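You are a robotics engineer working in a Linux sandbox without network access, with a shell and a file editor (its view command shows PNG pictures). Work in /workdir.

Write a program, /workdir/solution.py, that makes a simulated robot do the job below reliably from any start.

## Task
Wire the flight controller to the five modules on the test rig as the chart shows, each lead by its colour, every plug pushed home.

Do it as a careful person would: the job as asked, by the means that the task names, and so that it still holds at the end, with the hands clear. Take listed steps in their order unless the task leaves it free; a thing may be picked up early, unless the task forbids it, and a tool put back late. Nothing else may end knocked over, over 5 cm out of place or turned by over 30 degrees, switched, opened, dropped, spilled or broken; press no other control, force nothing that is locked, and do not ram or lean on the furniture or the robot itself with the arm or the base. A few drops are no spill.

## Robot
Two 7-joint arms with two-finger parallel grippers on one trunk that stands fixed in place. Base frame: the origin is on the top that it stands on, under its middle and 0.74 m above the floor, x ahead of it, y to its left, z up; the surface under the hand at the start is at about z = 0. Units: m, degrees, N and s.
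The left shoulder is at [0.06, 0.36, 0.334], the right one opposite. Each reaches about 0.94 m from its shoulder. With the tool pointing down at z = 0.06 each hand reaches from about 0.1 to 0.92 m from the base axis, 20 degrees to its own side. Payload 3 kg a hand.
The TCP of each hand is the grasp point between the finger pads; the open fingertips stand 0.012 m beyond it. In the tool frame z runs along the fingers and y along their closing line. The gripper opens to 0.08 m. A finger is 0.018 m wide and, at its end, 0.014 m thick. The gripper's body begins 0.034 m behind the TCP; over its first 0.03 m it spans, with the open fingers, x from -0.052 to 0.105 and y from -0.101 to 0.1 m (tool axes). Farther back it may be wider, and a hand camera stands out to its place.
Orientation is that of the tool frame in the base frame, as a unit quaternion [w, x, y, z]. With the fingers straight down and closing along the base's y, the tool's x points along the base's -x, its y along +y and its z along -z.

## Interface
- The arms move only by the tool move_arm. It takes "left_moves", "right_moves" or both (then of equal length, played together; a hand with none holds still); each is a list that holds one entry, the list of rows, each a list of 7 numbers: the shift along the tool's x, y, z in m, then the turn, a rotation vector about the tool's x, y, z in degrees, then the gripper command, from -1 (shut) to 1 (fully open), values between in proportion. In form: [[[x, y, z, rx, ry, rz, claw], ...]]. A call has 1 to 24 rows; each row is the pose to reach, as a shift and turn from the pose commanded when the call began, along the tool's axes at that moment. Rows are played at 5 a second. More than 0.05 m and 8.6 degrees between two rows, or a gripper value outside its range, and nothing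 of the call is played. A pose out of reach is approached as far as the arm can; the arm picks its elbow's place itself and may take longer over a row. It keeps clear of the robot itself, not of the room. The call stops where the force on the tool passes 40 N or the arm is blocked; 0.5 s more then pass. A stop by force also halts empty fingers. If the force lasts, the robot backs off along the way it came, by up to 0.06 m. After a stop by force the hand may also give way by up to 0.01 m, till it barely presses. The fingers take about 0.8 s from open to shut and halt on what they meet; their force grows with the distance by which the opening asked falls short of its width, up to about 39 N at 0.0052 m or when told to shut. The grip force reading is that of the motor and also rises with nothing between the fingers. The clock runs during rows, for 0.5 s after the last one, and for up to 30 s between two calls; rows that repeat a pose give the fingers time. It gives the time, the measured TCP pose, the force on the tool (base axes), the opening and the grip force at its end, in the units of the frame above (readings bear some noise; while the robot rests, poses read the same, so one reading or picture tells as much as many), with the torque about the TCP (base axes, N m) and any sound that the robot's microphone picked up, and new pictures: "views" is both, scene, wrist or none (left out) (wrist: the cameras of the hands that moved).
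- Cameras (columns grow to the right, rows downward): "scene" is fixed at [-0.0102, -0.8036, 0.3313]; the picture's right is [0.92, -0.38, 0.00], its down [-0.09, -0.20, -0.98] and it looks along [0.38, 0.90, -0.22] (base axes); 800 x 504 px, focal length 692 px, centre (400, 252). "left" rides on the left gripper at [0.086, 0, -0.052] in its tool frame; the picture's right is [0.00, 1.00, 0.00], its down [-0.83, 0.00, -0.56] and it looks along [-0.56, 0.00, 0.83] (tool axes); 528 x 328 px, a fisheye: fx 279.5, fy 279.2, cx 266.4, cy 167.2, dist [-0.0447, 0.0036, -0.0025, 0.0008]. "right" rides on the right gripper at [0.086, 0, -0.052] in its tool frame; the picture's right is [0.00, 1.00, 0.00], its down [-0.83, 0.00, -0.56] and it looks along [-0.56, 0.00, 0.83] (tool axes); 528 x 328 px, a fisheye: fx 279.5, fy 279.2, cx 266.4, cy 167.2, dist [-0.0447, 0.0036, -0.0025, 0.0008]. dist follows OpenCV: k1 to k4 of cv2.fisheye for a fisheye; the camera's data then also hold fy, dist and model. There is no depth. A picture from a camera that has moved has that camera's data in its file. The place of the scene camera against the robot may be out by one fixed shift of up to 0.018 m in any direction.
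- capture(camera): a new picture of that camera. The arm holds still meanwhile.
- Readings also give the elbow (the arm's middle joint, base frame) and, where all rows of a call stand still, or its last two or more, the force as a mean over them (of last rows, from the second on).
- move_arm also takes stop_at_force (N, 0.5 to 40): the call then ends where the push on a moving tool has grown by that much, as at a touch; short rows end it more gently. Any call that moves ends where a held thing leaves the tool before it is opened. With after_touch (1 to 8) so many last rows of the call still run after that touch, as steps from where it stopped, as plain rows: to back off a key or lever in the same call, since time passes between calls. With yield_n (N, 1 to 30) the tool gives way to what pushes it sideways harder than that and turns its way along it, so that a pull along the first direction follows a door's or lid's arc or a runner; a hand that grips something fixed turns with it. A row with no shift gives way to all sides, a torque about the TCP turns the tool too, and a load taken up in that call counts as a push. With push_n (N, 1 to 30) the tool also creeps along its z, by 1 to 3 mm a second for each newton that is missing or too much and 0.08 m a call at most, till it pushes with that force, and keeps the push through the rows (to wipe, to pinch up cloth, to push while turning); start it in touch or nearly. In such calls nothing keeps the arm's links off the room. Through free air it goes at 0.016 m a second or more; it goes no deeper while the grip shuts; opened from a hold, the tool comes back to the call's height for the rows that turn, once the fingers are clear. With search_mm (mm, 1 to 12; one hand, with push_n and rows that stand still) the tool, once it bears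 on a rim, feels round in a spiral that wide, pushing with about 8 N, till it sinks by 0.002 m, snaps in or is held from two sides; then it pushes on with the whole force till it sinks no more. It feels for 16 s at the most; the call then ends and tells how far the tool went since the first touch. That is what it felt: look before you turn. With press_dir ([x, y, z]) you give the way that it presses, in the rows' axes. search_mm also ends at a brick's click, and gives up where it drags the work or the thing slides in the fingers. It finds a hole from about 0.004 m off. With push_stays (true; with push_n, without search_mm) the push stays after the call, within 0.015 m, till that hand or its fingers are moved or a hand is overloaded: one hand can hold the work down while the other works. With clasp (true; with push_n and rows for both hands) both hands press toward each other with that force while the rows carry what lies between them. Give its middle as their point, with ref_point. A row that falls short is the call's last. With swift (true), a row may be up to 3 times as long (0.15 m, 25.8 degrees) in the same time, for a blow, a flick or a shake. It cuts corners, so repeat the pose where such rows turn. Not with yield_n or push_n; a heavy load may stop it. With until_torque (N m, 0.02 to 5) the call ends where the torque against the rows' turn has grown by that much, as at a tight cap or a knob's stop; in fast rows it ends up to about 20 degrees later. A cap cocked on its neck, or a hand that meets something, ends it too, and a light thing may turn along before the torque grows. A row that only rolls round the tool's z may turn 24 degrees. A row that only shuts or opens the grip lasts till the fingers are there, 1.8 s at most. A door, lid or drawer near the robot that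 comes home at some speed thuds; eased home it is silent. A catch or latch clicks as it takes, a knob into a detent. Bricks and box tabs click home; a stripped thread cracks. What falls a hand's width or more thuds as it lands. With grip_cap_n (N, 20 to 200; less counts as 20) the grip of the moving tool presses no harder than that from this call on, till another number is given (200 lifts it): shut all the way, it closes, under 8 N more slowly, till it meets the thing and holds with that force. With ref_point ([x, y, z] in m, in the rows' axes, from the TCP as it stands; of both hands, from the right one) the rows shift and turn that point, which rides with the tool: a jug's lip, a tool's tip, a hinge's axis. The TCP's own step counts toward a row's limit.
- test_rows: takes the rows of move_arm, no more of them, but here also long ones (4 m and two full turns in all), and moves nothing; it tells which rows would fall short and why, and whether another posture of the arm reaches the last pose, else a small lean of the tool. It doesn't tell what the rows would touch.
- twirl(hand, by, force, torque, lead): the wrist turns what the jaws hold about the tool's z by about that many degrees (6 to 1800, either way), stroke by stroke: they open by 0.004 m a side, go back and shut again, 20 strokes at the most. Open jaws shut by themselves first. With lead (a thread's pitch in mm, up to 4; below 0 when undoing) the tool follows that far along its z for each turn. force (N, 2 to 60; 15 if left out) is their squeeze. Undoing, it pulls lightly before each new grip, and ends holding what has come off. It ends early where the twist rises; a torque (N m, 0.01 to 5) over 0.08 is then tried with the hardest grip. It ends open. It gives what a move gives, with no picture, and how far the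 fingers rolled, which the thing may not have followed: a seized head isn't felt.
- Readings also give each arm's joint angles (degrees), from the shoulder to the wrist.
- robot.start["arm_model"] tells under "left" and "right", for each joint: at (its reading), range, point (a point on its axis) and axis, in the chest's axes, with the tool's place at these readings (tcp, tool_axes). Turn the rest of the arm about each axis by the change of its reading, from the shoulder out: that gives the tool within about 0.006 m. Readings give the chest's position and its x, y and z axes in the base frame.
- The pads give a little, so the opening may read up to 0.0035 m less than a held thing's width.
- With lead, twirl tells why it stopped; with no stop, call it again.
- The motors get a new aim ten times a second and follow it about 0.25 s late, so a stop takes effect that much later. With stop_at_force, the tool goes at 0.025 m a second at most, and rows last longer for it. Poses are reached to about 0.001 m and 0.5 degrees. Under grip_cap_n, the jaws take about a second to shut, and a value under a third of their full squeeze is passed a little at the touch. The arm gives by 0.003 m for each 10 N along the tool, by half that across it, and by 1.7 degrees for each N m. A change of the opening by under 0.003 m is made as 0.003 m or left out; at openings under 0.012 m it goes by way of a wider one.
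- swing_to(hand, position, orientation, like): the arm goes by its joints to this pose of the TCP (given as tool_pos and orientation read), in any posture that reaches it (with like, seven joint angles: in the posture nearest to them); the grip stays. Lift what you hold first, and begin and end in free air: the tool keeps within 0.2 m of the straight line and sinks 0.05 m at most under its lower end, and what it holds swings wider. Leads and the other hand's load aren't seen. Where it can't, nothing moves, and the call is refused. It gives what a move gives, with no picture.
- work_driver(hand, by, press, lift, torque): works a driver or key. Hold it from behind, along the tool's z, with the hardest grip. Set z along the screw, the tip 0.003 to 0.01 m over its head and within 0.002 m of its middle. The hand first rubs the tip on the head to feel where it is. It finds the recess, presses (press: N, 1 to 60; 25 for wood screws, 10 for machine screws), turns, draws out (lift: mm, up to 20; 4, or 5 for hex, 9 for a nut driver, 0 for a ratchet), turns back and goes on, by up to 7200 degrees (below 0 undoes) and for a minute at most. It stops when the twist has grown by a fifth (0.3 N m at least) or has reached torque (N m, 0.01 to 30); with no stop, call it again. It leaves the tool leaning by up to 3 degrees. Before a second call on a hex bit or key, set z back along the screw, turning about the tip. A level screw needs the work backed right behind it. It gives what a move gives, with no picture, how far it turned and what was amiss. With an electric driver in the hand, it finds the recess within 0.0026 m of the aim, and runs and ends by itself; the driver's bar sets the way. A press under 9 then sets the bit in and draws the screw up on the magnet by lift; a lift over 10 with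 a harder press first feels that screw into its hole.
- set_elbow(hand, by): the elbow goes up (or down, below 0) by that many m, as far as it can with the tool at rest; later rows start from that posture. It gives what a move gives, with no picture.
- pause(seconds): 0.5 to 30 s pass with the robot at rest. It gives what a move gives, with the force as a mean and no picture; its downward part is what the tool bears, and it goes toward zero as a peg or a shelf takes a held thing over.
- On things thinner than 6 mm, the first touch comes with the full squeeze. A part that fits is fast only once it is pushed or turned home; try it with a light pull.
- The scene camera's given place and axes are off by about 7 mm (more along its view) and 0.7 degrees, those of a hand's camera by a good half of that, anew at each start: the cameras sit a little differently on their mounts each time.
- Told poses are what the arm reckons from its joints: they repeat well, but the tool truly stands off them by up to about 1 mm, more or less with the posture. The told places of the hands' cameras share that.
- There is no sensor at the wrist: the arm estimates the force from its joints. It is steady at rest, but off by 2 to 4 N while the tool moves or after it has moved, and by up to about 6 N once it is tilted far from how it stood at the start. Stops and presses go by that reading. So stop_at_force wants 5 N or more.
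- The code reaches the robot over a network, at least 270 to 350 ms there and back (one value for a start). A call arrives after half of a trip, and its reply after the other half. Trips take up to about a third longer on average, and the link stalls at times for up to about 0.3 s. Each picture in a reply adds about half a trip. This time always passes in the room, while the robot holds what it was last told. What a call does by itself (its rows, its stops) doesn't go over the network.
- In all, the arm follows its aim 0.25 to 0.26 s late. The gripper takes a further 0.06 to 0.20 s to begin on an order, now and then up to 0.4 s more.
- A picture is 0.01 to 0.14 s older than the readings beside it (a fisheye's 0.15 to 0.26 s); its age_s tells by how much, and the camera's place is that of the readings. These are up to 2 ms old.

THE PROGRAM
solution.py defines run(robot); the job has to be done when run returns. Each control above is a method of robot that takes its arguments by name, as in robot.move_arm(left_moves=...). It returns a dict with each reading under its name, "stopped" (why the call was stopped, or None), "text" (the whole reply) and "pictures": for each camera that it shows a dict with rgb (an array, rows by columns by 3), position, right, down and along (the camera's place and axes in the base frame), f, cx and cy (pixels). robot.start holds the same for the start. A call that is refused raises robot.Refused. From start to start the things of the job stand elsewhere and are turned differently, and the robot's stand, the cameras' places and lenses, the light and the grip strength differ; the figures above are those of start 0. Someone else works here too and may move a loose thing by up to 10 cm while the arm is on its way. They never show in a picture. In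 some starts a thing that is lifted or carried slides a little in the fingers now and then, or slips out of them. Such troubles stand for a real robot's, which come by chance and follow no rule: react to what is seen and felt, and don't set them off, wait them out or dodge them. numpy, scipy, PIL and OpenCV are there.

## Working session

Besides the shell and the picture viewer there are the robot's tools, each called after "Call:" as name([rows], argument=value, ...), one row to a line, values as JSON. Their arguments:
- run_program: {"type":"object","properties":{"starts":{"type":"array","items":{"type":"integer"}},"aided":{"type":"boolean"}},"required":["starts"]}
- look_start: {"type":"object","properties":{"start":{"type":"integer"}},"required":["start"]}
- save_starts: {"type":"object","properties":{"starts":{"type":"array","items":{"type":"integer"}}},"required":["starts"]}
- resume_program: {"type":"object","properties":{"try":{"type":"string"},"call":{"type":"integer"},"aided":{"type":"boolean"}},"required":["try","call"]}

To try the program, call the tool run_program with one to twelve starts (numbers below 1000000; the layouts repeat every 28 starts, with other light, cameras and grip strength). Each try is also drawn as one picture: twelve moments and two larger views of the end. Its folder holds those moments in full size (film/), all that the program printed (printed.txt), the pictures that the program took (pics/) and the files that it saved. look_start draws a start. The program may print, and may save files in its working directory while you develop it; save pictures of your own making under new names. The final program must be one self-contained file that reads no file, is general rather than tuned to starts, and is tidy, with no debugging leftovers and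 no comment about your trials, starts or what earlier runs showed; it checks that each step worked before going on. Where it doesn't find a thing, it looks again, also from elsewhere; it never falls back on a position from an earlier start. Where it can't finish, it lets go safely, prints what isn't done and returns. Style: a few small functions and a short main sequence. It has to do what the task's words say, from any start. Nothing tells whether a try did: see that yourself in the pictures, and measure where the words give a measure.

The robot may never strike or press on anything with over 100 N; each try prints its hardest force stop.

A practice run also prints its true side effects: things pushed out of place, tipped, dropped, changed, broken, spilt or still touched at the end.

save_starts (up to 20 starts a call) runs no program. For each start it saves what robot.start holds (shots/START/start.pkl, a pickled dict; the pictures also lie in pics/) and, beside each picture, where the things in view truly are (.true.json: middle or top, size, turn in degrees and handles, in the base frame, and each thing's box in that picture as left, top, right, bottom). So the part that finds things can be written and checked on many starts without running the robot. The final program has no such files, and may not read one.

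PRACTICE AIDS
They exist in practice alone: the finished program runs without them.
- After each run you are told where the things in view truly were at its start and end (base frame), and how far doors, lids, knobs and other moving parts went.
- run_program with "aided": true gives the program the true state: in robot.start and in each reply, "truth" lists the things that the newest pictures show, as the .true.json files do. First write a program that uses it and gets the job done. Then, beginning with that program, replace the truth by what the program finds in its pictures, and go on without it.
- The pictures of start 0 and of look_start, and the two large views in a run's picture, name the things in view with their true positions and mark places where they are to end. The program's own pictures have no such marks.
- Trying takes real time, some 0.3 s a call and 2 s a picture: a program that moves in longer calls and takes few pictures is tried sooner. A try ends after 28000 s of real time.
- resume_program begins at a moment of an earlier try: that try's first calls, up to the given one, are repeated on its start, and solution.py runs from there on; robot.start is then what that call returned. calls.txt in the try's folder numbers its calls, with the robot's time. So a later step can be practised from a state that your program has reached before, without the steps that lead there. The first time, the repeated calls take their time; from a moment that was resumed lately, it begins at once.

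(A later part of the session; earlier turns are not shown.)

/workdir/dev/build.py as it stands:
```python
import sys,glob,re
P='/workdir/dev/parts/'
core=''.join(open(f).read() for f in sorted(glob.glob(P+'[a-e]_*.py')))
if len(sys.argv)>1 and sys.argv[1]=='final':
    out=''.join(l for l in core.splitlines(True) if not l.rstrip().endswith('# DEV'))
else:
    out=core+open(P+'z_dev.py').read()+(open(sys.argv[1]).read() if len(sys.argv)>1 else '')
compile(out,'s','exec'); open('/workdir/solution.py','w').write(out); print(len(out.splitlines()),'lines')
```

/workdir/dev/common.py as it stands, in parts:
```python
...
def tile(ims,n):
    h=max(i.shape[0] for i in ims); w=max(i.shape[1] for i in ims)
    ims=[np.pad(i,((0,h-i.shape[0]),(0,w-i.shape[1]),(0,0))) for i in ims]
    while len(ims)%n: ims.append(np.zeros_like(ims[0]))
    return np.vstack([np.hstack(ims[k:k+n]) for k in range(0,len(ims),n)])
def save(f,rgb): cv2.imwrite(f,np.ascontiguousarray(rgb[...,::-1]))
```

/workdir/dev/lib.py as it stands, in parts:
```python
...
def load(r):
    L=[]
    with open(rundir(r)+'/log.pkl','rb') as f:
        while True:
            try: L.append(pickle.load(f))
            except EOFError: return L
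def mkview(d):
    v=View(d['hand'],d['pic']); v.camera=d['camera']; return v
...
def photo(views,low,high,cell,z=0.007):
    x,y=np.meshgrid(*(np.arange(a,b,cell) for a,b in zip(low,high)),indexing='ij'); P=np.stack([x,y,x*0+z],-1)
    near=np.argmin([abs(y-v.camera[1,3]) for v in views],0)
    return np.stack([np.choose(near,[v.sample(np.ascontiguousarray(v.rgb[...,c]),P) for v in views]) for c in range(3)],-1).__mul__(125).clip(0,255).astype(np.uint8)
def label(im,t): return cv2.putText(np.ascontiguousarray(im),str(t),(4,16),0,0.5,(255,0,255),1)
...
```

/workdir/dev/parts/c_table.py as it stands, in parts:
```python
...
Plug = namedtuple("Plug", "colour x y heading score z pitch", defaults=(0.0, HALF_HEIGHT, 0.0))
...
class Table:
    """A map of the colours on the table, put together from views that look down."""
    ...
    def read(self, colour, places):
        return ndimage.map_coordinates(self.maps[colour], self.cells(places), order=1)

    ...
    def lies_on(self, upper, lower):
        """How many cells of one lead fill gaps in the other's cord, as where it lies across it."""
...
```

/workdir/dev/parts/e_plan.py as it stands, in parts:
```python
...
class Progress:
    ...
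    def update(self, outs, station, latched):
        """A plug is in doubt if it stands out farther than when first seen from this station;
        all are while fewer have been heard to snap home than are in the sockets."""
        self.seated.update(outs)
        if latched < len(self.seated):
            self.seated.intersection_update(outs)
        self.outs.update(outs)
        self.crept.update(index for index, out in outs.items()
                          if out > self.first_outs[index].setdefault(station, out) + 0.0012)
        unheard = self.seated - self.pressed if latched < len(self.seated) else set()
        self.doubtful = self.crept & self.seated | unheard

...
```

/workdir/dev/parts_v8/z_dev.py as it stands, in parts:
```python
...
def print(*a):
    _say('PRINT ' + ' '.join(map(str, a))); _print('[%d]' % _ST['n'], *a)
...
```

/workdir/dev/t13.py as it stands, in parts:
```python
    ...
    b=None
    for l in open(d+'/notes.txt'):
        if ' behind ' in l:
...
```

```bash
cd /workdir; cat > dev/t16.py <<'E'
exec(open('/workdir/dev/lib.py').read())
import os
for d in sorted(sum((glob.glob('/workdir/runs/%s_*'%r) for r in sys.argv[1:]),[]),key=lambda d:int(d.split('start')[1])%28):
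    L=load(os.path.basename(d)); cyc=[]
    for l in L:
        if l['tag']=='survey': cyc.append(dict(s=l))
        elif l['tag']=='options' and cyc: cyc[-1]['loose']=[Plug(*p) for p in l['loose']]
        elif l['tag']=='step' and cyc: cyc[-1]['step']=l['step']
    out=[]
    for a,b in zip(cyc[:6],cyc[1:]):
        if 'step' not in a or 'loose' not in b or not a['step'][4]: continue
        c=a['step'][0][0]; mv={}
        for p in a['loose']:
            if p.colour!=c and abs(p.y)<0.42 and p.x<0:
                m=min([np.hypot(p.x-q.x,p.y-q.y) for q in b['loose'] if q.colour==p.colour],default=0.5)
                if m>0.03: mv[p.colour]=max(mv.get(p.colour,0),m)
        s=c[0]
        if mv:
            T=Table([mkview(v) for v in a['s']['views']],(-0.36,-0.62),(0.22,0.62),0.0015)
            s+='['+' '.join('%s%d on:%d under:%d'%(k[0],v*100,T.lies_on(k,c),T.lies_on(c,k)) for k,v in mv.items())+']'
        out.append(s)
    n=int(d.split('start')[1]); print(n%28,n,' '.join(out))
E
python3 dev/t16.py 025 027 030 033
```

```text
0 140 b r w g y
1 113 g b r y[w22 on:3 under:4] w
1 141 g b r w y
2 142 b r y w g
2 170 b r y w g
3 143 b r w y
4 116 b r y[w9 on:2 under:5] w g
4 144 b r w y g
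4 172 b r y[w25 on:0 under:4] y g
5 117 b g r w y
5 145 b g r w y
6 118 b g r w y y
6 146 b g r w y
7 147 b y g[b4 on:1 under:4] y[w10 on:7 under:26] w r[w4 on:17 under:48]
8 148 b g r y w
9 149 g r r b w y
10 150 b g g r
10 178 b g r y w
11 123 g r b y w
11 151 g r b y w
12 124 b g r w y
12 152 b g r w y
13 125 b r w g y
13 153 b r w g y
13 181 b r w g y
14 126 b[r12 on:15 under:15] g y w r
14 154 b[r11 on:22 under:23] g r w
14 182 g r b y w
15 127 b g r w y y
15 155 b g r w y
16 156 b g r w y
16 184 b g r w y
17 157 b r w y[g52 on:15 under:45] g y
18 130 g r b w y
18 158 g r b y w
19 131 b g r y[w5 on:0 under:6] w
19 159 b g g r y[w53 on:0 under:3] y
19 187 b g r y w
20 160 b g r y w
21 161 b g r w y
22 162 g r b w y
23 135 b g r w y
23 163 b g r w y
24 136 b r g y w
25 137 r[w5 on:9 under:11] b w y g y
25 165 b r[w14 on:6 under:10] g w
26 138 g b r r[w6 on:0 under:3] w y
27 139 b g r y w
```

```bash
cd /workdir; cat > dev/t17.py <<'E'
exec(open('/workdir/dev/lib.py').read())
import os,itertools
D={}
for d in sorted(sum((glob.glob('/workdir/runs/%s_*'%r) for r in ('021','025','027','030','033')),[])):
    with open(d+'/log.pkl','rb') as f:
        while True:
            l=pickle.load(f)
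            if l['tag']=='survey': break
    D[int(d.split('start')[1])]=l['views']
pickle.dump(D,open('/tmp/first.pkl','wb'))
rows={}
for n,v in sorted(D.items(),key=lambda a:a[0]%28):
    T=Table([mkview(x) for x in v],(-0.36,-0.62),(0.22,0.62),0.0015)
    for a,b in itertools.combinations(('yellow','blue','red','green','white'),2):
        u,w=T.lies_on(a,b),T.lies_on(b,a)
        if u+w>2: rows.setdefault((n%28,a[0]+b[0]),[]).append('%d/%d'%(u,w))
cur=None
for (l,p),v in rows.items():
    print(('\n%d:'%l if l!=cur else ' |'),p,' '.join(v),end=''); cur=l
E
python3 dev/t17.py
```

```text
0: yw 13/15 16/17 | br 10/2 11/0
1: yw 4/5 9/5 | br 10/5 12/6
2: yg 20/1 19/1 19/2 | yw 12/0 19/0 8/0 | br 12/6 13/6 14/6
3: yw 0/5 0/6 | rw 3/0
4: yg 24/3 23/5 26/4 | yw 0/4 9/0 2/5
6: rw 6/0 5/0
7: yw 15/3 32/6 | rw 1/16
8: yw 7/0
9: yg 11/16 16/27 | rw 5/0
10: yw 15/0
11: yw 8/0 | br 7/6 7/7
12: rw 8/0 10/0
13: rw 12/1 12/0
14: yw 9/0 | br 15/15 23/22 17/20
15: rw 3/0 11/0
17: yg 45/15 43/15 | br 9/3 14/4 | rw 4/0 5/0
18: yw 3/3 5/10 | br 4/10 6/4
19: yw 6/0
20: yw 14/0 12/0
21: rw 11/0
22: br 3/11 3/9
23: yw 4/4 3/3
24: yw 8/0
25: yg 20/9 15/5 | rw 11/9 10/11
26: br 40/3 | bw 7/0
27: yw 4/0
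```

```bash
cd /workdir; cat > dev/t18.py <<'E'
exec(open('/workdir/dev/lib.py').read())
D=pickle.load(open('/tmp/first.pkl','rb')); N=dict(y='yellow',w='white',r='red',g='green',b='blue'); ims=[]
for arg in sys.argv[1:]:
    n,p=arg.split(':'); V=[mkview(x) for x in D[int(n)]]; T=Table(V,(-0.36,-0.62),(0.22,0.62),0.0015)
    a,b=(ndimage.gaussian_filter(ndimage.maximum_filter(T.maps[N[k]],3),3) for k in p); s=a*b
    c=np.array(np.unravel_index(s.argmax(),s.shape))*T.cell+T.low
    im=photo(V,c-0.055,c+0.055,0.0004,0.004)[::-1,::-1]
    ims.append(label(im[:275,:275],'%d %s %d/%d'%(int(n)%28,p,T.lies_on(N[p[0]],N[p[1]]),T.lies_on(N[p[1]],N[p[0]]))))
C.save('/workdir/pics/a.png',C.tile(ims,5))
E
python3 dev/t18.py 140:yw 141:yw 142:yw 147:yw 148:yw 150:yw 160:yw 158:yw 153:rw 152:rw 165:rw 161:rw 147:rw 154:br 162:br 138:br 142:br 157:yg 142:yg 149:yg
```

```text
(no output)
```

View /workdir/pics/a.png

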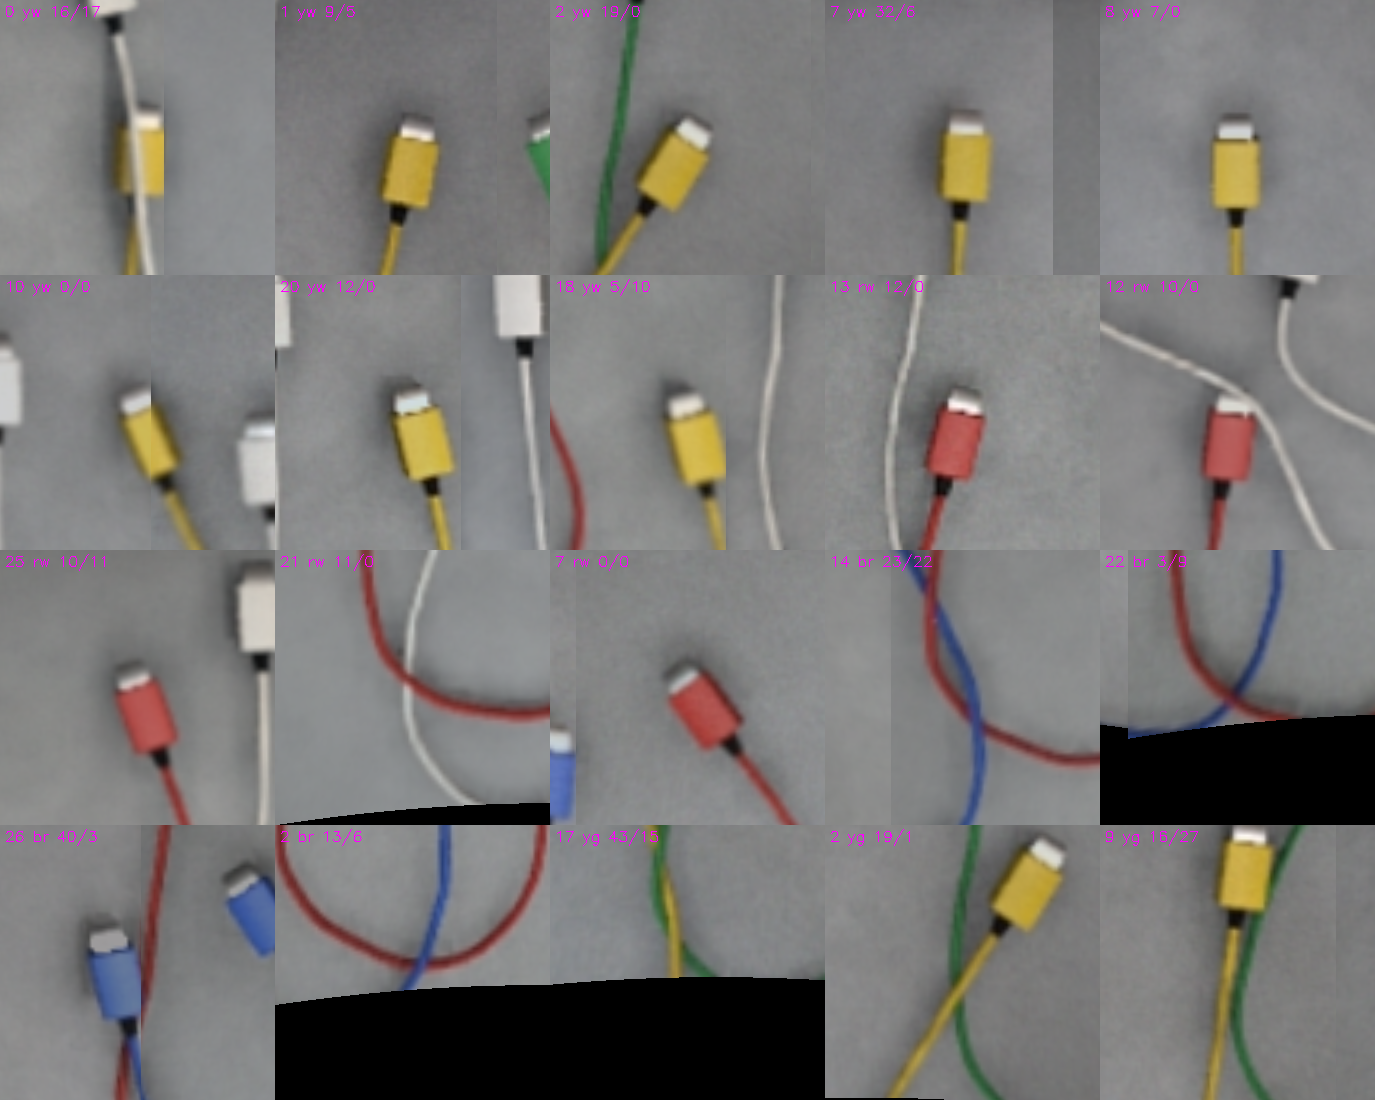

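```bash
cd /workdir; awk '$1>=560' runs/033_start165/notes.txt | grep -a " survey \| again " | cut -c1-75 | sed -n '1,4p;16,30p'; awk '$1>=1083' runs/033_start165/notes.txt | grep -a "push\|relax" | cut -c1-70; grep -ac " again " runs/033_*/notes.txt | tr '\n' ' ' | sed 's#runs/033_start##g; s#/notes.txt##g'; cp -r dev/parts dev/parts_v9; python3 dev/build.py
```

```text
568 survey outs:(26.8 27 27.7 27.1 27.3 28.3 None 29.1 None None) latched:7
605 survey outs:(27.1 26.9 28 27.6 27.3 28.7 None 29.6 None 29.1) latched:8
632 survey outs:(29.8 30.8 31.9 30.6 30.9 31.7 None 32.9 None 33.6) latched
668 survey outs:(29.1 27.9 29.7 29.2 30.4 28.4 None 30.4 None 31.2) latched
968 survey outs:(29.2 30.6 32 30.6 32.1 32.5 29.5 33.3 None 34.2) latched:9
990 survey outs:(28.9 28.2 29.4 29.2 31.3 28.7 27.6 30.8 None 31.5) latched
1017 survey outs:(26.6 27.2 28.4 27.4 29.3 28.5 27.3 29 None 30.2) latched:
1046 survey outs:(29.3 30.7 32 30.8 31.4 31.4 28.5 32.8 None 33.8) latched:
1083 survey outs:(26.9 27.1 28 27.2 28.9 28.6 27.2 29.5 27.9 29.9) latched:
1085 again index:4 out:28.9
1109 survey outs:(27 26.8 27.9 27.3 27.3 28.9 27.8 29.1 27.6 29.5) latched:
1111 again index:6 out:27.8
1134 survey outs:(26.7 26.7 27.9 27.2 27.4 28.5 27.2 29 27.5 29.9) latched:
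1090 push depth:7.21 force:[-4.1 1.2 0.5] snap:False
1091 push depth:7.2 force:[-10.7 2.6 2] snap:False
1092 push depth:8.99 force:[-11.2 2.9 3] snap:False
1093 push depth:9.05 force:[-16.9 1.69 2.2] snap:False
1094 push depth:9.01 force:[-23.8 2.49 3.5] snap:False
1095 push depth:9.11 force:[-26.9 2.29 2.2] snap:False
1096 push depth:9.21 force:[-33.9 3.39 3.3] snap:False
1097 push depth:9.19 force:[-39.6 0.387 1.5] snap:False
1098 relax force:[-19.3 -4.81 -3.2]
1099 relax force:[-11.3 -4 -2.3]
1116 push depth:7.44 force:[-5.8 1.9 2.3] snap:False
1117 push depth:7.51 force:[-11.5 2.5 1.7] snap:False
1118 push depth:7.49 force:[-15.5 2.09 2.2] snap:False
1119 push depth:7.59 force:[-22 3.39 3.5] snap:False
1120 push depth:7.67 force:[-25.4 1.79 2] snap:False
1121 push depth:7.74 force:[-31.3 2.39 1.4] snap:False
1122 push depth:7.74 force:[-35.7 1.79 1.9] snap:False
1123 relax force:[-19 -2.11 -1.9]
1124 relax force:[-10.3 -6 -4.5]
160:0 161:0 162:1 163:0 165:2 170:0 172:0 178:1 181:2 182:0 184:0 187:0 1393 lines
```

```bash
cd /workdir; cat > dev/t19.py <<'E'
import re,glob,sys,numpy as np
A=[];B=[]
for d in sorted(sum((glob.glob('/workdir/runs/%s_*'%r) for r in sys.argv[1:]),[])):
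    pu=[]
    for l in open(d+'/notes.txt'):
        m=re.search(r' push depth:(\S+) force:\[(\S+) .* snap:(\w+)',l)
        if m: pu.append((float(m.group(1)),float(m.group(2)),m.group(3)=='True'))
        elif pu:
            if pu[-1][2] and not pu[0][2]:
                k=[p[2] for p in pu].index(True); A.append(pu[-1][0]-pu[k-1][0]); B.append(pu[-1][0]-pu[k][0])
            pu=[]
print('no snap yet, mm short:',np.sort(A)[:25].round(2)); print('snapped, mm short:',np.sort(B)[::-1][:15].round(2))
E
python3 dev/t19.py 033; for r in 162 178 181; do grep -a -A4 " again " runs/033_start$r/notes.txt | cut -c1-50 | sed 's/force.*//' | tr '\n' ' '; echo; done
```

```text
no snap yet, mm short: [1.55 1.63 1.65 1.7  1.75 1.77 1.83 1.84 1.96 2.21 2.24 2.26 2.4  2.48
 2.58 2.66 2.75 2.8  2.86 2.86 2.97 3.   3.12 3.13 3.14]
snapped, mm short: [1.6  1.48 1.48 1.43 1.37 1.36 1.3  1.29 1.28 1.18 1.08 1.06 1.   1.
 0.83]
569 again index:5 out:27.8 574 push depth:7.83  575 push depth:7.91  576 push depth:7.89  577 push depth:7.86  
555 again index:8 out:26.2 560 push depth:9.8  561 push depth:9.86  562 push depth:9.95  563 push depth:9.95  
723 again index:4 out:28.8 728 push depth:7.61  729 push depth:7.99  730 push depth:8.16  731 push depth:8.16  -- 748 again index:6 out:27.6 753 push depth:7.84  754 push depth:7.82  755 push depth:7.82  756 push depth:8.19  
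```

```bash
cd /workdir; python3 - <<'E'
exec(open('/workdir/dev/lib.py').read())
import os,collections
R=[]
for d in sorted(glob.glob('/workdir/runs/033_*')):
    F={};M=collections.defaultdict(float)
    for l in load(os.path.basename(d)):
        if l['tag']=='again': break
        if l['tag']=='survey':
            st=round(l['views'][0]['camera'][0,3],2)
            for i,o in enumerate(l['outs']):
                if o: M[i]=max(M[i],o-F.setdefault((st,i),o))
    R.append([M[i] for i in range(10)])
R=np.array(R); print(R.round(1))
for t in (0.6,0.8,1.0,1.2): print(t,(R>t).sum(1))
E
```

```text
[[0.2 0.4 0.2 0.1 0.  0.4 0.  0.1 0.  0. ]
 [0.1 0.1 0.4 0.1 0.1 0.4 0.5 0.3 0.  0. ]
 [0.3 0.3 0.7 0.3 0.  0.1 0.  1.4 0.  0. ]
 [0.4 0.  0.3 0.3 0.5 0.  1.2 0.3 0.5 0. ]
 [0.2 0.5 0.5 0.4 2.  0.8 1.5 0.4 0.  0.8]
 [0.1 0.6 0.  0.  0.7 0.3 0.3 0.8 0.6 0. ]
 [0.1 0.4 1.2 0.8 0.  0.6 1.2 0.4 0.  0. ]
 [0.  0.3 0.1 0.  0.  0.1 0.2 0.4 1.3 0.4]
 [0.5 0.6 0.8 0.7 2.4 0.9 1.3 0.7 0.7 0.3]
 [0.1 0.  0.6 0.  0.  0.2 0.1 0.6 0.7 0. ]
 [0.  0.  0.5 0.3 0.  0.3 0.  0.6 0.3 0. ]
 [0.  0.  0.  0.  0.  0.7 0.7 0.3 1.  0. ]]
0.6 [0 0 2 1 4 3 4 1 7 3 0 3]
0.8 [0 0 1 1 3 1 3 1 4 0 0 1]
1.0 [0 0 1 1 2 0 2 1 2 0 0 0]
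1.2 [0 0 1 0 2 0 0 1 2 0 0 0]
```

```bash
cd /workdir; sed -i 's/setdefault(station, out) + 0.0012/setdefault(station, out) + 0.0008/' dev/parts/e_plan.py; rm -r dev/parts_v9; cp -r dev/parts dev/parts_v9; python3 dev/build.py
```

```text
1393 lines
```

Call:
run_program(starts=[193,209,210,200,213,203,198,215,196,197,205,194])

```text
start 193: the program ran to its end; ended at 1766 s after 613 calls; force stops 0; side effects: none; picture: runs/039_start193/film.png
truly, at the start (base frame, m): yellow lead middle [0.237, -0.244, 0.004]; yellow plug middle [0.36, -0.209, 0.007], turned -97.0 degrees; yellow plug middle [0.335, -0.312, 0.007], turned -96.0 degrees; blue lead middle [0.204, 0.178, 0.003]; blue plug middle [0.328, 0.174, 0.007], turned -117.0 degrees; blue plug middle [0.281, 0.081, 0.007], turned -117.0 degrees; red lead middle [0.27, -0.076, 0.003]; red plug middle [0.36, 0.007, 0.007], turned -70.0 degrees; red plug middle [0.393, -0.088, 0.007], turned -77.0 degrees; green lead middle [0.26, -0.343, 0.003]; green plug middle [0.382, -0.365, 0.007], turned -124.0 degrees; green plug middle [0.322, -0.45, 0.007], turned -124.0 degrees; white lead middle [0.265, -0.087, 0.004]; white plug middle [0.398, -0.038, 0.007], turned -88.0 degrees; white plug middle [0.352, -0.15, 0.007], turned -89.0 degrees; wiring chart middle [0.669, -0.1, 0.133], turned -90.0 degrees
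truly, at the end (base frame, m): yellow lead middle [0.356, -0.111, 0.016]; yellow plug middle [0.452, 0.005, 0.036], turned -89.0 degrees; yellow plug middle [0.452, -0.235, 0.036], turned -91.0 degrees; blue lead middle [0.35, 0.063, 0.017]; blue plug middle [0.452, 0.17, 0.036], turned -89.0 degrees; blue plug middle [0.452, -0.035, 0.036], turned -91.0 degrees; red lead middle [0.383, -0.232, 0.02]; red plug middle [0.452, -0.075, 0.036], turned 91.0 degrees; red plug middle [0.452, -0.385, 0.036], turned -90.0 degrees; green lead middle [0.35, -0.013, 0.014]; green plug middle [0.452, 0.085, 0.036], turned -89.0 degrees; green plug middle [0.452, -0.115, 0.036], turned -90.0 degrees; white lead middle [0.345, -0.229, 0.019]; white plug middle [0.452, -0.31, 0.036], turned 90.0 degrees; white plug middle [0.452, -0.155, 0.036], turned 90.0 degrees
[409] Trying again: the fingers did not close on the yellow plug's sides.
[613] All five leads are plugged in.
clock 1766.0 calls 613

start 209: the program ran to its end; ended at 1726 s after 629 calls; force stops 0; side effects: none; picture: runs/039_start209/film.png
truly, at the start (base frame, m): yellow lead middle [0.222, -0.196, 0.003]; yellow plug middle [0.329, -0.133, 0.007], turned -84.0 degrees; yellow plug middle [0.339, -0.237, 0.007], turned -84.0 degrees; blue lead middle [0.179, 0.183, 0.003]; blue plug middle [0.289, 0.239, 0.007], turned -87.0 degrees; blue plug middle [0.293, 0.136, 0.007], turned -91.0 degrees; red lead middle [0.216, 0.066, 0.004]; red plug middle [0.34, 0.087, 0.007], turned -106.0 degrees; red plug middle [0.31, -0.013, 0.008], turned -105.0 degrees; green lead middle [0.256, -0.328, 0.003]; green plug middle [0.367, -0.273, 0.007], turned -89.0 degrees; green plug middle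 [0.37, -0.377, 0.007], turned -89.0 degrees; white lead middle [0.301, -0.041, 0.003]; white plug middle [0.42, -0.007, 0.007], turned -99.0 degrees; white plug middle [0.404, -0.109, 0.007], turned -99.0 degrees; wiring chart middle [0.664, -0.09, 0.133], turned -90.0 degrees
truly, at the end (base frame, m): yellow lead middle [0.356, -0.114, 0.014]; yellow plug middle [0.452, 0.005, 0.036], turned -90.0 degrees; yellow plug middle [0.452, -0.235, 0.036], turned -91.0 degrees; blue lead middle [0.35, 0.062, 0.018]; blue plug middle [0.452, 0.17, 0.036], turned -90.0 degrees; blue plug middle [0.452, -0.035, 0.036], turned -90.0 degrees; red lead middle [0.374, -0.228, 0.022]; red plug middle [0.452, -0.075, 0.036], turned -89.0 degrees; red plug middle [0.452, -0.385, 0.036], turned -91.0 degrees; green lead middle [0.35, -0.011, 0.015]; green plug middle [0.452, 0.085, 0.036], turned -90.0 degrees; green plug middle [0.452, -0.115, 0.036], turned -91.0 degrees; white lead middle [0.345, -0.23, 0.014]; white plug middle [0.452, -0.155, 0.036], turned -90.0 degrees; white plug middle [0.452, -0.31, 0.036], turned -91.0 degrees
[538] Trying again: the fingers did not close on the red plug's sides.
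[629] All five leads are plugged in.
clock 1726.2 calls 629

start 210: the program ran to its end; ended at 1647 s after 585 calls; force stops 0; side effects: none; picture: runs/039_start210/film.png
truly, at the start (base frame, m): yellow lead middle [0.218, -0.205, 0.003]; yellow plug middle [0.317, -0.129, 0.007], turned -77.0 degrees; yellow plug middle [0.339, -0.231, 0.007], turned -77.0 degrees; blue lead middle [0.233, 0.208, 0.004]; blue plug middle [0.314, 0.307, 0.007], turned -61.0 degrees; blue plug middle [0.35, 0.213, 0.007], turned -59.0 degrees; red lead middle [0.282, 0.114, 0.004]; red plug middle [0.395, 0.165, 0.007], turned -90.0 degrees; red plug middle [0.394, 0.06, 0.007], turned -91.0 degrees; green lead middle [0.261, -0.4, 0.003]; green plug middle [0.371, -0.343, 0.007], turned -87.0 degrees; green plug middle [0.376, -0.447, 0.007], turned -87.0 degrees; white lead middle [0.281, -0.064, 0.003]; white plug middle [0.388, -0.026, 0.007], turned -87.0 degrees; white plug middle [0.394, -0.13, 0.007], turned -87.0 degrees; wiring chart middle [0.669, -0.05, 0.133], turned -90.0 degrees
truly, at the end (base frame, m): yellow lead middle [0.356, -0.062, 0.015]; yellow plug middle [0.452, 0.055, 0.036], turned -89.0 degrees; yellow plug middle [0.452, -0.185, 0.036], turned -90.0 degrees; blue lead middle [0.395, 0.121, 0.028]; blue plug middle [0.452, 0.22, 0.036], turned -89.0 degrees; blue plug middle [0.452, 0.015, 0.036], turned 90.0 degrees; red lead middle [0.373, -0.177, 0.025]; red plug middle [0.452, -0.025, 0.036], turned -90.0 degrees; red plug middle [0.452, -0.335, 0.036], turned -92.0 degrees; green lead middle [0.35, 0.037, 0.015]; green plug middle [0.452, 0.135, 0.036], turned -90.0 degrees; green plug middle [0.452, -0.065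, 0.036], turned -90.0 degrees; white lead middle [0.374, -0.17, 0.031]; white plug middle [0.452, -0.105, 0.036], turned 91.0 degrees; white plug middle [0.452, -0.26, 0.036], turned -90.0 degrees
[542] Trying again: the red plug sits at a bad angle in the fingers.
[585] All five leads are plugged in.
clock 1647.2 calls 585

start 200: the program ran to its end; ended at 1616 s after 583 calls; force stops 0; side effects: none; picture: runs/039_start200/film.png
truly, at the start (base frame, m): yellow lead middle [0.189, -0.147, 0.003]; yellow plug middle [0.312, -0.129, 0.007], turned -106.0 degrees; yellow plug middle [0.282, -0.23, 0.007], turned -108.0 degrees; blue lead middle [0.243, 0.237, 0.003]; blue plug middle [0.346, 0.305, 0.007], turned -81.0 degrees; blue plug middle [0.362, 0.202, 0.007], turned -81.0 degrees; red lead middle [0.228, 0.093, 0.003]; red plug middle [0.336, 0.153, 0.007], turned -86.0 degrees; red plug middle [0.343, 0.049, 0.007], turned -86.0 degrees; green lead middle [0.275, -0.272, 0.003]; green plug middle [0.397, -0.289, 0.007], turned -124.0 degrees; green plug middle [0.341, -0.377, 0.007], turned -123.0 degrees; white lead middle [0.288, -0.096, 0.003]; white plug middle [0.361, -0.063, 0.007], turned -62.0 degrees; white plug middle [0.41, -0.154, 0.007], turned -62.0 degrees; wiring chart middle [0.667, -0.081, 0.133], turned -91.0 degrees
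truly, at the end (base frame, m): yellow lead middle [0.356, -0.063, 0.015]; yellow plug middle [0.452, 0.055, 0.036], turned -89.0 degrees; yellow plug middle [0.452, -0.185, 0.036], turned -90.0 degrees; blue lead middle [0.349, 0.114, 0.017]; blue plug middle [0.452, 0.22, 0.036], turned -89.0 degrees; blue plug middle [0.452, 0.015, 0.036], turned -91.0 degrees; red lead middle [0.375, -0.18, 0.02]; red plug middle [0.452, -0.025, 0.036], turned -90.0 degrees; red plug middle [0.452, -0.335, 0.036], turned -90.0 degrees; green lead middle [0.35, 0.033, 0.014]; green plug middle [0.452, 0.135, 0.036], turned -90.0 degrees; green plug middle [0.452, -0.065, 0.036], turned -91.0 degrees; white lead middle [0.368, -0.139, 0.017]; white plug middle [0.452, -0.105, 0.036], turned -89.0 degrees; white plug middle [0.452, -0.26, 0.036], turned -91.0 degrees
[583] All five leads are plugged in.
clock 1615.6 calls 583

start 213: the program ran to its end; ended at 1669 s after 579 calls; force stops 0; side effects: none; picture: runs/039_start213/film.png
truly, at the start (base frame, m): yellow lead middle [0.199, -0.202, 0.005]; yellow plug middle [0.294, -0.129, 0.007], turned -75.0 degrees; yellow plug middle [0.325, -0.239, 0.007], turned -91.0 degrees; blue lead middle [0.164, 0.106, 0.004]; blue plug middle [0.256, 0.187, 0.007], turned -73.0 degrees; blue plug middle [0.287, 0.088, 0.008], turned -74.0 degrees; red lead middle [0.253, 0.102, 0.009]; red plug middle [0.362, 0.136, 0.007], turned -113.0 degrees; red plug middle [0.322, 0.04, 0.007], turned -113.0 degrees; green lead middle [0.242, -0.204, 0.004]; green plug middle [0.364, -0.185, 0.007], turned -103.0 degrees; green plug middle [0.335, -0.286, 0.007], turned -103.0 degrees; white lead middle [0.299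, -0.028, 0.003]; white plug middle [0.413, 0.023, 0.007], turned -92.0 degrees; white plug middle [0.409, -0.08, 0.007], turned -92.0 degrees; wiring chart middle [0.669, -0.05, 0.133], turned -90.0 degrees
truly, at the end (base frame, m): yellow lead middle [0.355, -0.067, 0.017]; yellow plug middle [0.452, 0.055, 0.036], turned -90.0 degrees; yellow plug middle [0.452, -0.185, 0.036], turned -90.0 degrees; blue lead middle [0.35, 0.111, 0.018]; blue plug middle [0.452, 0.22, 0.036], turned -89.0 degrees; blue plug middle [0.452, 0.015, 0.036], turned -90.0 degrees; red lead middle [0.384, -0.186, 0.025]; red plug middle [0.452, -0.025, 0.036], turned -89.0 degrees; red plug middle [0.452, -0.335, 0.036], turned -91.0 degrees; green lead middle [0.349, 0.034, 0.015]; green plug middle [0.452, 0.135, 0.036], turned -89.0 degrees; green plug middle [0.452, -0.065, 0.036], turned -90.0 degrees; white lead middle [0.346, -0.18, 0.013]; white plug middle [0.452, -0.106, 0.036], turned -88.0 degrees; white plug middle [0.452, -0.26, 0.036], turned -90.0 degrees
[579] All five leads are plugged in.
clock 1668.5 calls 579

start 203: the program ran to its end; ended at 1790 s after 604 calls; force stops 0; side effects: none; picture: runs/039_start203/film.png
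truly, at the start (base frame, m): yellow lead middle [0.258, -0.294, 0.004]; yellow plug middle [0.373, -0.246, 0.007], turned -91.0 degrees; yellow plug middle [0.368, -0.349, 0.007], turned -93.0 degrees; blue lead middle [0.185, 0.163, 0.003]; blue plug middle [0.302, 0.203, 0.007], turned -96.0 degrees; blue plug middle [0.291, 0.1, 0.007], turned -96.0 degrees; red lead middle [0.261, -0.072, 0.003]; red plug middle [0.32, 0.035, 0.007], turned -54.0 degrees; red plug middle [0.389, -0.053, 0.007], turned -59.0 degrees; green lead middle [0.317, -0.526, 0.003]; green plug middle [0.397, -0.431, 0.007], turned -65.0 degrees; green plug middle [0.441, -0.525, 0.007], turned -65.0 degrees; white lead middle [0.248, -0.191, 0.005]; white plug middle [0.336, -0.108, 0.007], turned -75.0 degrees; white plug middle [0.374, -0.205, 0.007], turned -71.0 degrees; wiring chart middle [0.669, -0.139, 0.133], turned -91.0 degrees
truly, at the end (base frame, m): yellow lead middle [0.356, -0.163, 0.015]; yellow plug middle [0.452, -0.045, 0.036], turned -88.0 degrees; yellow plug middle [0.452, -0.285, 0.036], turned -90.0 degrees; blue lead middle [0.354, 0.033, 0.024]; blue plug middle [0.452, 0.12, 0.036], turned -90.0 degrees; blue plug middle [0.452, -0.085, 0.036], turned 90.0 degrees; red lead middle [0.373, -0.281, 0.022]; red plug middle [0.452, -0.125, 0.036], turned -89.0 degrees; red plug middle [0.452, -0.435, 0.036], turned -90.0 degrees; green lead middle [0.35, -0.07, 0.013]; green plug middle [0.452, 0.035, 0.036], turned -89.0 degrees; green plug middle [0.452, -0.165, 0.036], turned -91.0 degrees; white lead middle [0.371, -0.285, 0.033]; white plug middle [0.452, -0.205, 0.036], turned -89.0 degrees; white plug middle [0.452, -0.36, 0.036], turned 89.0 degrees
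[482] Trying again: something was in the way of the fingers.
[604] All five leads are plugged in.
clock 1789.9 calls 604

start 198: the program ran to its end; ended at 1719 s after 586 calls; force stops 0; side effects: none; picture: runs/039_start198/film.png
truly, at the start (base frame, m): yellow lead middle [0.207, -0.174, 0.004]; yellow plug middle [0.33, -0.188, 0.007], turned -121.0 degrees; yellow plug middle [0.276, -0.276, 0.007], turned -123.0 degrees; blue lead middle [0.239, 0.099, 0.004]; blue plug middle [0.352, 0.149, 0.007], turned -91.0 degrees; blue plug middle [0.351, 0.045, 0.007], turned -91.0 degrees; red lead middle [0.266, 0.057, 0.003]; red plug middle [0.383, 0.1, 0.007], turned -93.0 degrees; red plug middle [0.374, -0.004, 0.007], turned -95.0 degrees; green lead middle [0.245, -0.303, 0.003]; green plug middle [0.363, -0.265, 0.007], turned -97.0 degrees; green plug middle [0.351, -0.368, 0.007], turned -97.0 degrees; white lead middle [0.275, -0.117, 0.003]; white plug middle [0.374, -0.043, 0.007], turned -78.0 degrees; white plug middle [0.395, -0.145, 0.007], turned -78.0 degrees; wiring chart middle [0.669, -0.1, 0.133], turned -90.0 degrees
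truly, at the end (base frame, m): yellow lead middle [0.356, -0.113, 0.015]; yellow plug middle [0.452, 0.005, 0.036], turned -89.0 degrees; yellow plug middle [0.452, -0.235, 0.036], turned -91.0 degrees; blue lead middle [0.35, 0.063, 0.017]; blue plug middle [0.452, 0.17, 0.036], turned -90.0 degrees; blue plug middle [0.452, -0.035, 0.036], turned -91.0 degrees; red lead middle [0.374, -0.229, 0.021]; red plug middle [0.452, -0.075, 0.036], turned -90.0 degrees; red plug middle [0.452, -0.385, 0.036], turned -90.0 degrees; green lead middle [0.35, -0.017, 0.015]; green plug middle [0.452, 0.085, 0.036], turned -90.0 degrees; green plug middle [0.452, -0.115, 0.036], turned -91.0 degrees; white lead middle [0.346, -0.234, 0.014]; white plug middle [0.452, -0.155, 0.036], turned -90.0 degrees; white plug middle [0.452, -0.31, 0.036], turned -90.0 degrees
[586] All five leads are plugged in.
clock 1719.1 calls 586

start 215: the program ran to its end; ended at 1590 s after 558 calls; force stops 0; side effects: none; picture: runs/039_start215/film.png
truly, at the start (base frame, m): yellow lead middle [0.22, -0.177, 0.003]; yellow plug middle [0.33, -0.122, 0.007], turned -88.0 degrees; yellow plug middle [0.333, -0.226, 0.007], turned -88.0 degrees; blue lead middle [0.268, 0.246, 0.003]; blue plug middle [0.347, 0.342, 0.007], turned -64.0 degrees; blue plug middle [0.392, 0.248, 0.007], turned -64.0 degrees; red lead middle [0.253, 0.109, 0.003]; red plug middle [0.367, 0.159, 0.007], turned -91.0 degrees; red plug middle [0.365, 0.055, 0.007], turned -91.0 degrees; green lead middle [0.275, -0.384, 0.003]; green plug middle [0.382, -0.322, 0.007], turned -85.0 degrees; green plug middle [0.392, -0.425, 0.007], turned -85.0 degrees; white lead middle [0.291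, -0.06, 0.003]; white plug middle [0.397, 0.0, 0.007], turned -83.0 degrees; white plug middle [0.409, -0.103, 0.007], turned -83.0 degrees; wiring chart middle [0.667, 0.003, 0.133], turned -90.0 degrees
truly, at the end (base frame, m): yellow lead middle [0.356, -0.064, 0.016]; yellow plug middle [0.452, 0.055, 0.036], turned -90.0 degrees; yellow plug middle [0.452, -0.185, 0.036], turned -90.0 degrees; blue lead middle [0.35, 0.114, 0.016]; blue plug middle [0.452, 0.22, 0.036], turned -90.0 degrees; blue plug middle [0.452, 0.015, 0.036], turned -90.0 degrees; red lead middle [0.374, -0.18, 0.023]; red plug middle [0.452, -0.025, 0.036], turned -90.0 degrees; red plug middle [0.452, -0.335, 0.036], turned -91.0 degrees; green lead middle [0.349, 0.037, 0.014]; green plug middle [0.452, 0.135, 0.036], turned -89.0 degrees; green plug middle [0.452, -0.065, 0.036], turned -91.0 degrees; white lead middle [0.345, -0.181, 0.014]; white plug middle [0.452, -0.105, 0.036], turned -90.0 degrees; white plug middle [0.452, -0.26, 0.036], turned -90.0 degrees
[558] All five leads are plugged in.
clock 1589.8 calls 558

start 196: the program ran to its end; ended at 1608 s after 553 calls; force stops 0; side effects: none; picture: runs/039_start196/film.png
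truly, at the start (base frame, m): yellow lead middle [0.162, -0.032, 0.003]; yellow plug middle [0.277, 0.013, 0.007], turned -94.0 degrees; yellow plug middle [0.27, -0.091, 0.007], turned -94.0 degrees; blue lead middle [0.137, 0.163, 0.004]; blue plug middle [0.224, 0.254, 0.007], turned -68.0 degrees; blue plug middle [0.259, 0.156, 0.007], turned -68.0 degrees; red lead middle [0.237, 0.146, 0.003]; red plug middle [0.346, 0.205, 0.007], turned -87.0 degrees; red plug middle [0.352, 0.101, 0.007], turned -86.0 degrees; green lead middle [0.236, -0.216, 0.003]; green plug middle [0.359, -0.2, 0.007], turned -107.0 degrees; green plug middle [0.328, -0.299, 0.007], turned -107.0 degrees; white lead middle [0.254, -0.047, 0.009]; white plug middle [0.348, 0.028, 0.007], turned -76.0 degrees; white plug middle [0.372, -0.073, 0.007], turned -76.0 degrees; wiring chart middle [0.619, 0.0, 0.133], turned -90.0 degrees
truly, at the end (base frame, m): yellow lead middle [0.306, -0.015, 0.014]; yellow plug middle [0.402, 0.105, 0.036], turned -89.0 degrees; yellow plug middle [0.402, -0.135, 0.036], turned -91.0 degrees; blue lead middle [0.3, 0.162, 0.017]; blue plug middle [0.402, 0.27, 0.036], turned -90.0 degrees; blue plug middle [0.402, 0.065, 0.036], turned -91.0 degrees; red lead middle [0.323, -0.128, 0.025]; red plug middle [0.402, 0.025, 0.036], turned -90.0 degrees; red plug middle [0.402, -0.285, 0.036], turned -90.0 degrees; green lead middle [0.299, 0.083, 0.016]; green plug middle [0.402, 0.185, 0.036], turned -90.0 degrees; green plug middle [0.402, -0.015, 0.036], turned -90.0 degrees; white lead middle [0.297, -0.127, 0.016]; white plug middle [0.402, -0.055, 0.036], turned -90.0 degrees; white plug middle [0.402, -0.21, 0.036], turned -90.0 degrees
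[553] All five leads are plugged in.
clock 1607.6 calls 553

start 197: the program ran to its end; ended at 2412 s after 901 calls; force stops 0; side effects: none; picture: runs/039_start197/film.png
truly, at the start (base frame, m): yellow lead middle [0.24, -0.175, 0.003]; yellow plug middle [0.361, -0.147, 0.007], turned -101.0 degrees; yellow plug middle [0.34, -0.249, 0.007], turned -101.0 degrees; blue lead middle [0.271, 0.182, 0.004]; blue plug middle [0.393, 0.205, 0.007], turned -104.0 degrees; blue plug middle [0.368, 0.104, 0.007], turned -104.0 degrees; red lead middle [0.263, 0.107, 0.003]; red plug middle [0.372, 0.165, 0.007], turned -87.0 degrees; red plug middle [0.378, 0.061, 0.007], turned -87.0 degrees; green lead middle [0.261, -0.407, 0.003]; green plug middle [0.342, -0.313, 0.007], turned -66.0 degrees; green plug middle [0.385, -0.408, 0.007], turned -66.0 degrees; white lead middle [0.304, -0.128, 0.004]; white plug middle [0.419, -0.084, 0.007], turned -94.0 degrees; white plug middle [0.412, -0.188, 0.007], turned -94.0 degrees; wiring chart middle [0.67, -0.087, 0.133], turned -91.0 degrees
truly, at the end (base frame, m): yellow lead middle [0.357, -0.056, 0.019]; yellow plug middle [0.452, 0.055, 0.036], turned -90.0 degrees; yellow plug middle [0.452, -0.185, 0.036], turned -91.0 degrees; blue lead middle [0.35, 0.109, 0.018]; blue plug middle [0.452, 0.22, 0.036], turned -89.0 degrees; blue plug middle [0.452, 0.015, 0.036], turned -90.0 degrees; red lead middle [0.373, -0.18, 0.023]; red plug middle [0.452, -0.025, 0.036], turned -90.0 degrees; red plug middle [0.452, -0.335, 0.036], turned -91.0 degrees; green lead middle [0.349, 0.037, 0.016]; green plug middle [0.452, -0.065, 0.035], turned 90.0 degrees; green plug middle [0.452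, 0.134, 0.036], turned 91.0 degrees; white lead middle [0.347, -0.168, 0.016]; white plug middle [0.451, -0.105, 0.036], turned -91.0 degrees; white plug middle [0.452, -0.26, 0.036], turned 90.0 degrees
[269] Trying again: the yellow plug sits at a bad angle in the fingers.
[323] Trying again: the fingers did not close on the yellow plug's sides.
[418] Trying again: the fingers did not close on the yellow plug's sides.
[442] Trying again: the fingers did not close on the yellow plug's sides.
[832] Trying again: the red plug did not go into BAT.
[901] All five leads are plugged in.
clock 2411.9 calls 901

start 205: the program ran to its end; ended at 1649 s after 561 calls; force stops 0; side effects: none; picture: runs/039_start205/film.png
truly, at the start (base frame, m): yellow lead middle [0.227, -0.183, 0.003]; yellow plug middle [0.345, -0.147, 0.007], turned -98.0 degrees; yellow plug middle [0.331, -0.25, 0.007], turned -98.0 degrees; blue lead middle [0.191, 0.157, 0.003]; blue plug middle [0.298, 0.219, 0.007], turned -85.0 degrees; blue plug middle [0.308, 0.115, 0.007], turned -85.0 degrees; red lead middle [0.238, 0.021, 0.004]; red plug middle [0.348, 0.063, 0.007], turned -97.0 degrees; red plug middle [0.352, -0.038, 0.007], turned -95.0 degrees; green lead middle [0.294, -0.306, 0.003]; green plug middle [0.42, -0.305, 0.007], turned -116.0 degrees; green plug middle [0.374, -0.399, 0.007], turned -116.0 degrees; white lead middle [0.284, 0.008, 0.003]; white plug middle [0.413, 0.042, 0.007], turned -97.0 degrees; white plug middle [0.373, -0.065, 0.007], turned -96.0 degrees; wiring chart middle [0.669, -0.05, 0.133], turned -90.0 degrees
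truly, at the end (base frame, m): yellow lead middle [0.356, -0.062, 0.016]; yellow plug middle [0.452, 0.055, 0.036], turned -90.0 degrees; yellow plug middle [0.452, -0.185, 0.036], turned -90.0 degrees; blue lead middle [0.35, 0.12, 0.016]; blue plug middle [0.452, 0.22, 0.036], turned -90.0 degrees; blue plug middle [0.452, 0.015, 0.036], turned -90.0 degrees; red lead middle [0.374, -0.18, 0.022]; red plug middle [0.452, -0.025, 0.036], turned -90.0 degrees; red plug middle [0.452, -0.335, 0.036], turned -91.0 degrees; green lead middle [0.35, 0.03, 0.015]; green plug middle [0.452, 0.135, 0.036], turned -89.0 degrees; green plug middle [0.452, -0.065, 0.036], turned -90.0 degrees; white lead middle [0.346, -0.185, 0.014]; white plug middle [0.452, -0.105, 0.036], turned -90.0 degrees; white plug middle [0.452, -0.26, 0.036], turned -90.0 degrees
[561] All five leads are plugged in.
clock 1648.6 calls 561

start 194: the program ran to its end; ended at 1646 s after 556 calls; force stops 0; side effects: none; picture: runs/039_start194/film.png
truly, at the start (base frame, m): yellow lead middle [0.223, -0.157, 0.003]; yellow plug middle [0.317, -0.077, 0.007], turned -74.0 degrees; yellow plug middle [0.345, -0.177, 0.007], turned -74.0 degrees; blue lead middle [0.196, 0.121, 0.005]; blue plug middle [0.285, 0.195, 0.009], turned -76.0 degrees; blue plug middle [0.311, 0.135, 0.007], turned -57.0 degrees; red lead middle [0.258, 0.133, 0.003]; red plug middle [0.374, 0.17, 0.007], turned -99.0 degrees; red plug middle [0.365, 0.066, 0.007], turned -95.0 degrees; green lead middle [0.239, -0.363, 0.003]; green plug middle [0.355, -0.321, 0.007], turned -95.0 degrees; green plug middle [0.346, -0.425, 0.007], turned -95.0 degrees; white lead middle [0.276, 0.044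, 0.007]; white plug middle [0.385, 0.105, 0.007], turned -89.0 degrees; white plug middle [0.387, 0.001, 0.007], turned -89.0 degrees; wiring chart middle [0.662, -0.047, 0.133], turned -90.0 degrees
truly, at the end (base frame, m): yellow lead middle [0.356, -0.065, 0.015]; yellow plug middle [0.452, 0.055, 0.036], turned -90.0 degrees; yellow plug middle [0.452, -0.185, 0.036], turned -91.0 degrees; blue lead middle [0.35, 0.12, 0.016]; blue plug middle [0.452, 0.22, 0.036], turned -89.0 degrees; blue plug middle [0.452, 0.015, 0.036], turned -90.0 degrees; red lead middle [0.373, -0.179, 0.025]; red plug middle [0.452, -0.025, 0.036], turned -89.0 degrees; red plug middle [0.452, -0.335, 0.036], turned -91.0 degrees; green lead middle [0.35, 0.037, 0.015]; green plug middle [0.452, 0.135, 0.036], turned -90.0 degrees; green plug middle [0.452, -0.065, 0.036], turned -90.0 degrees; white lead middle [0.347, -0.188, 0.016]; white plug middle [0.452, -0.105, 0.036], turned -90.0 degrees; white plug middle [0.452, -0.26, 0.036], turned -90.0 degrees
[556] All five leads are plugged in.
clock 1645.5 calls 556
```

```bash
cd /workdir; ls runs | tail -13 | tr '\n' ' '; diff -rq dev/parts dev/parts_v9 && echo same; wc -l solution.py; python3 dev/tl.py 039_start197 200 9999 | cut -c1-230; grep -ac " again " runs/039_*/notes.txt | tr '\n' ' ' | sed 's#runs/039_start##g; s#/notes.txt##g'
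```

```text
038_start154 039_start193 039_start194 039_start196 039_start197 039_start198 039_start200 039_start203 039_start205 039_start209 039_start210 039_start213 039_start215 same
1393 solution.py
 w(-208,-123,-144) L/22/0 8 SNAP7/-17 SNAP1/-22.2
233 ......#.#. L2 $10.9 y(81,-423,-30) R/0/0 2 ^-110,-115 crowd[0.13 0] held(1.5,8.85,3.6) nohole nohole nohole !f feel-11.4 held(-0.15,-7.95,6.2) nohole !f [265>-98,105,13 short1 F0,0,2] => the yellow plug sits at a bad angl
275 ......#.#. L2 $1.4 g(-49,131,24) R/14/-12 >130,-440 ^-170,-410 !f [295>124,-440,15 short3 F0,0,1]
305 ......#.#. L2 $1.9 y(-102,116,85) R/12/-25 2 ^-110,-115 b3.6 g13.1 => the fingers did not close on the y
329 ......#.#. L2 $2.7 p2.3
356 ......#.#. L2 $0.5 y(-92,-113,-44) L/12/0 7 ^-110,105 b3.15 held(0.9,0.3,-5.2) !f feel2.25 SNAP6/-15.1 SNAP1/-19.7
403 ......###. L3 $2.1 y(-107,78,115) R/12/-25 2 b4.5 g13.1 => the fingers did not close on the y
424 ......###. L3 $3.1 y(-110,77,106) R/12/-12 2 b4.95 g13.1 => the fingers did not close on the y
448 ......###. L3 $4.3 p2.3
475 ......###. L3 $1.2 y(-176,113,107) R/12/0 2 held(0.9,-1.2,8.4) !f feel2 SNAP5/-13.6 SNAP1/-19.1
514 ..#...###. L4 $3.2 g(-141,-392,173) R/25/0 1 ^-215,-15 b3.3 held(0.9,-3.9,10.2) !f feel1.15 SNAP5/-10.6 SNAP1/-17.4
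559 .##...###. L5 $1.5 g(-188,-45,-90) L/12/0 5 crowd[0.05 0] held(0.45,-0.3,9.8) !f feel0.153 SNAP6/-16.5 SNAP1/-21.8
599 .##..####. L6 $0.3 b(133,440,26) L/12/0 3 ^-110,271 b2.55 SNAP7/-15.7 SNAP1/-24
643 .###.####. L7 $0.6 b(-105,271,53) R/25/0 0 b1.95 SNAP6/-13 SNAP1/-19.4
679 ####.####. L8 $4.1 r(135,512,23) L/22/0 9 ^-110,-15 b2.7 SNAP7/-8.9 SNAP1/-14.9 SNAP1/-21.4
724 ####.##### L9 $0.7 r(-112,13,43) R/12/0 4 b? crowd[0.23 0] e0.02 held(3,8.4,-9.8) !f feel-3.12 held(3,4.2,-8.8) held(-2.25,4.95,-9.6) !f feel-1 !f feel0.0164 !f feel-0.114 !f feel0.332 held(0.3,2.25,-2.8) !f feel-0.239 !f [828
838 ####.##### L9 $0.7 r(-98,-18,38) L/12/0 4 b3.75 crowd[0.03 0] SNAP24/-12.5 SNAP1/-21.1
874 ########## L10
899 ########## L10 => All five leads are plugged in.
193:0 194:0 196:0 197:1 198:0 200:1 203:0 205:0 209:2 210:0 213:1 215:0 
```

```bash
cd /workdir; awk '$1>=480' runs/039_start197/notes.txt | grep -a " survey \| again " | cut -c1-78; grep -ah "heard" runs/039_*/notes.txt | grep -o "heard[^']*" | sort | uniq -c
```

```text
514 survey outs:(None None 27 None None None 27.8 29.6 27 None) latched:4 J:8 
559 survey outs:(None 26.5 27.4 None None None 28.9 29.9 27.4 None) latched:5 
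599 survey outs:(None 26.1 27.4 None None 29.2 28.9 30.1 27.6 None) latched:6 
643 survey outs:(None 25.8 27.7 27.1 None 29.1 28.4 29.6 27.3 None) latched:7 
679 survey outs:(26.5 26.3 27 26.5 None 29.2 28.6 29.6 27.4 None) latched:8 J:
724 survey outs:(26.5 26.2 27.2 26.8 None 29 28.9 29.5 27.9 29.9) latched:9 J:
838 survey outs:(28 30 31 29.5 None 32.8 32.8 32.8 29.4 33.1) latched:9 J:-19 
874 survey outs:(26.5 26.4 27.1 26.6 26.7 29 28.4 29.5 27.4 29.7) latched:10 J
876 again index:8 out:27.4
899 survey outs:(26.6 26.2 27.3 26.3 26.6 29.1 29.4 29.6 27.4 29.6) latched:10
```

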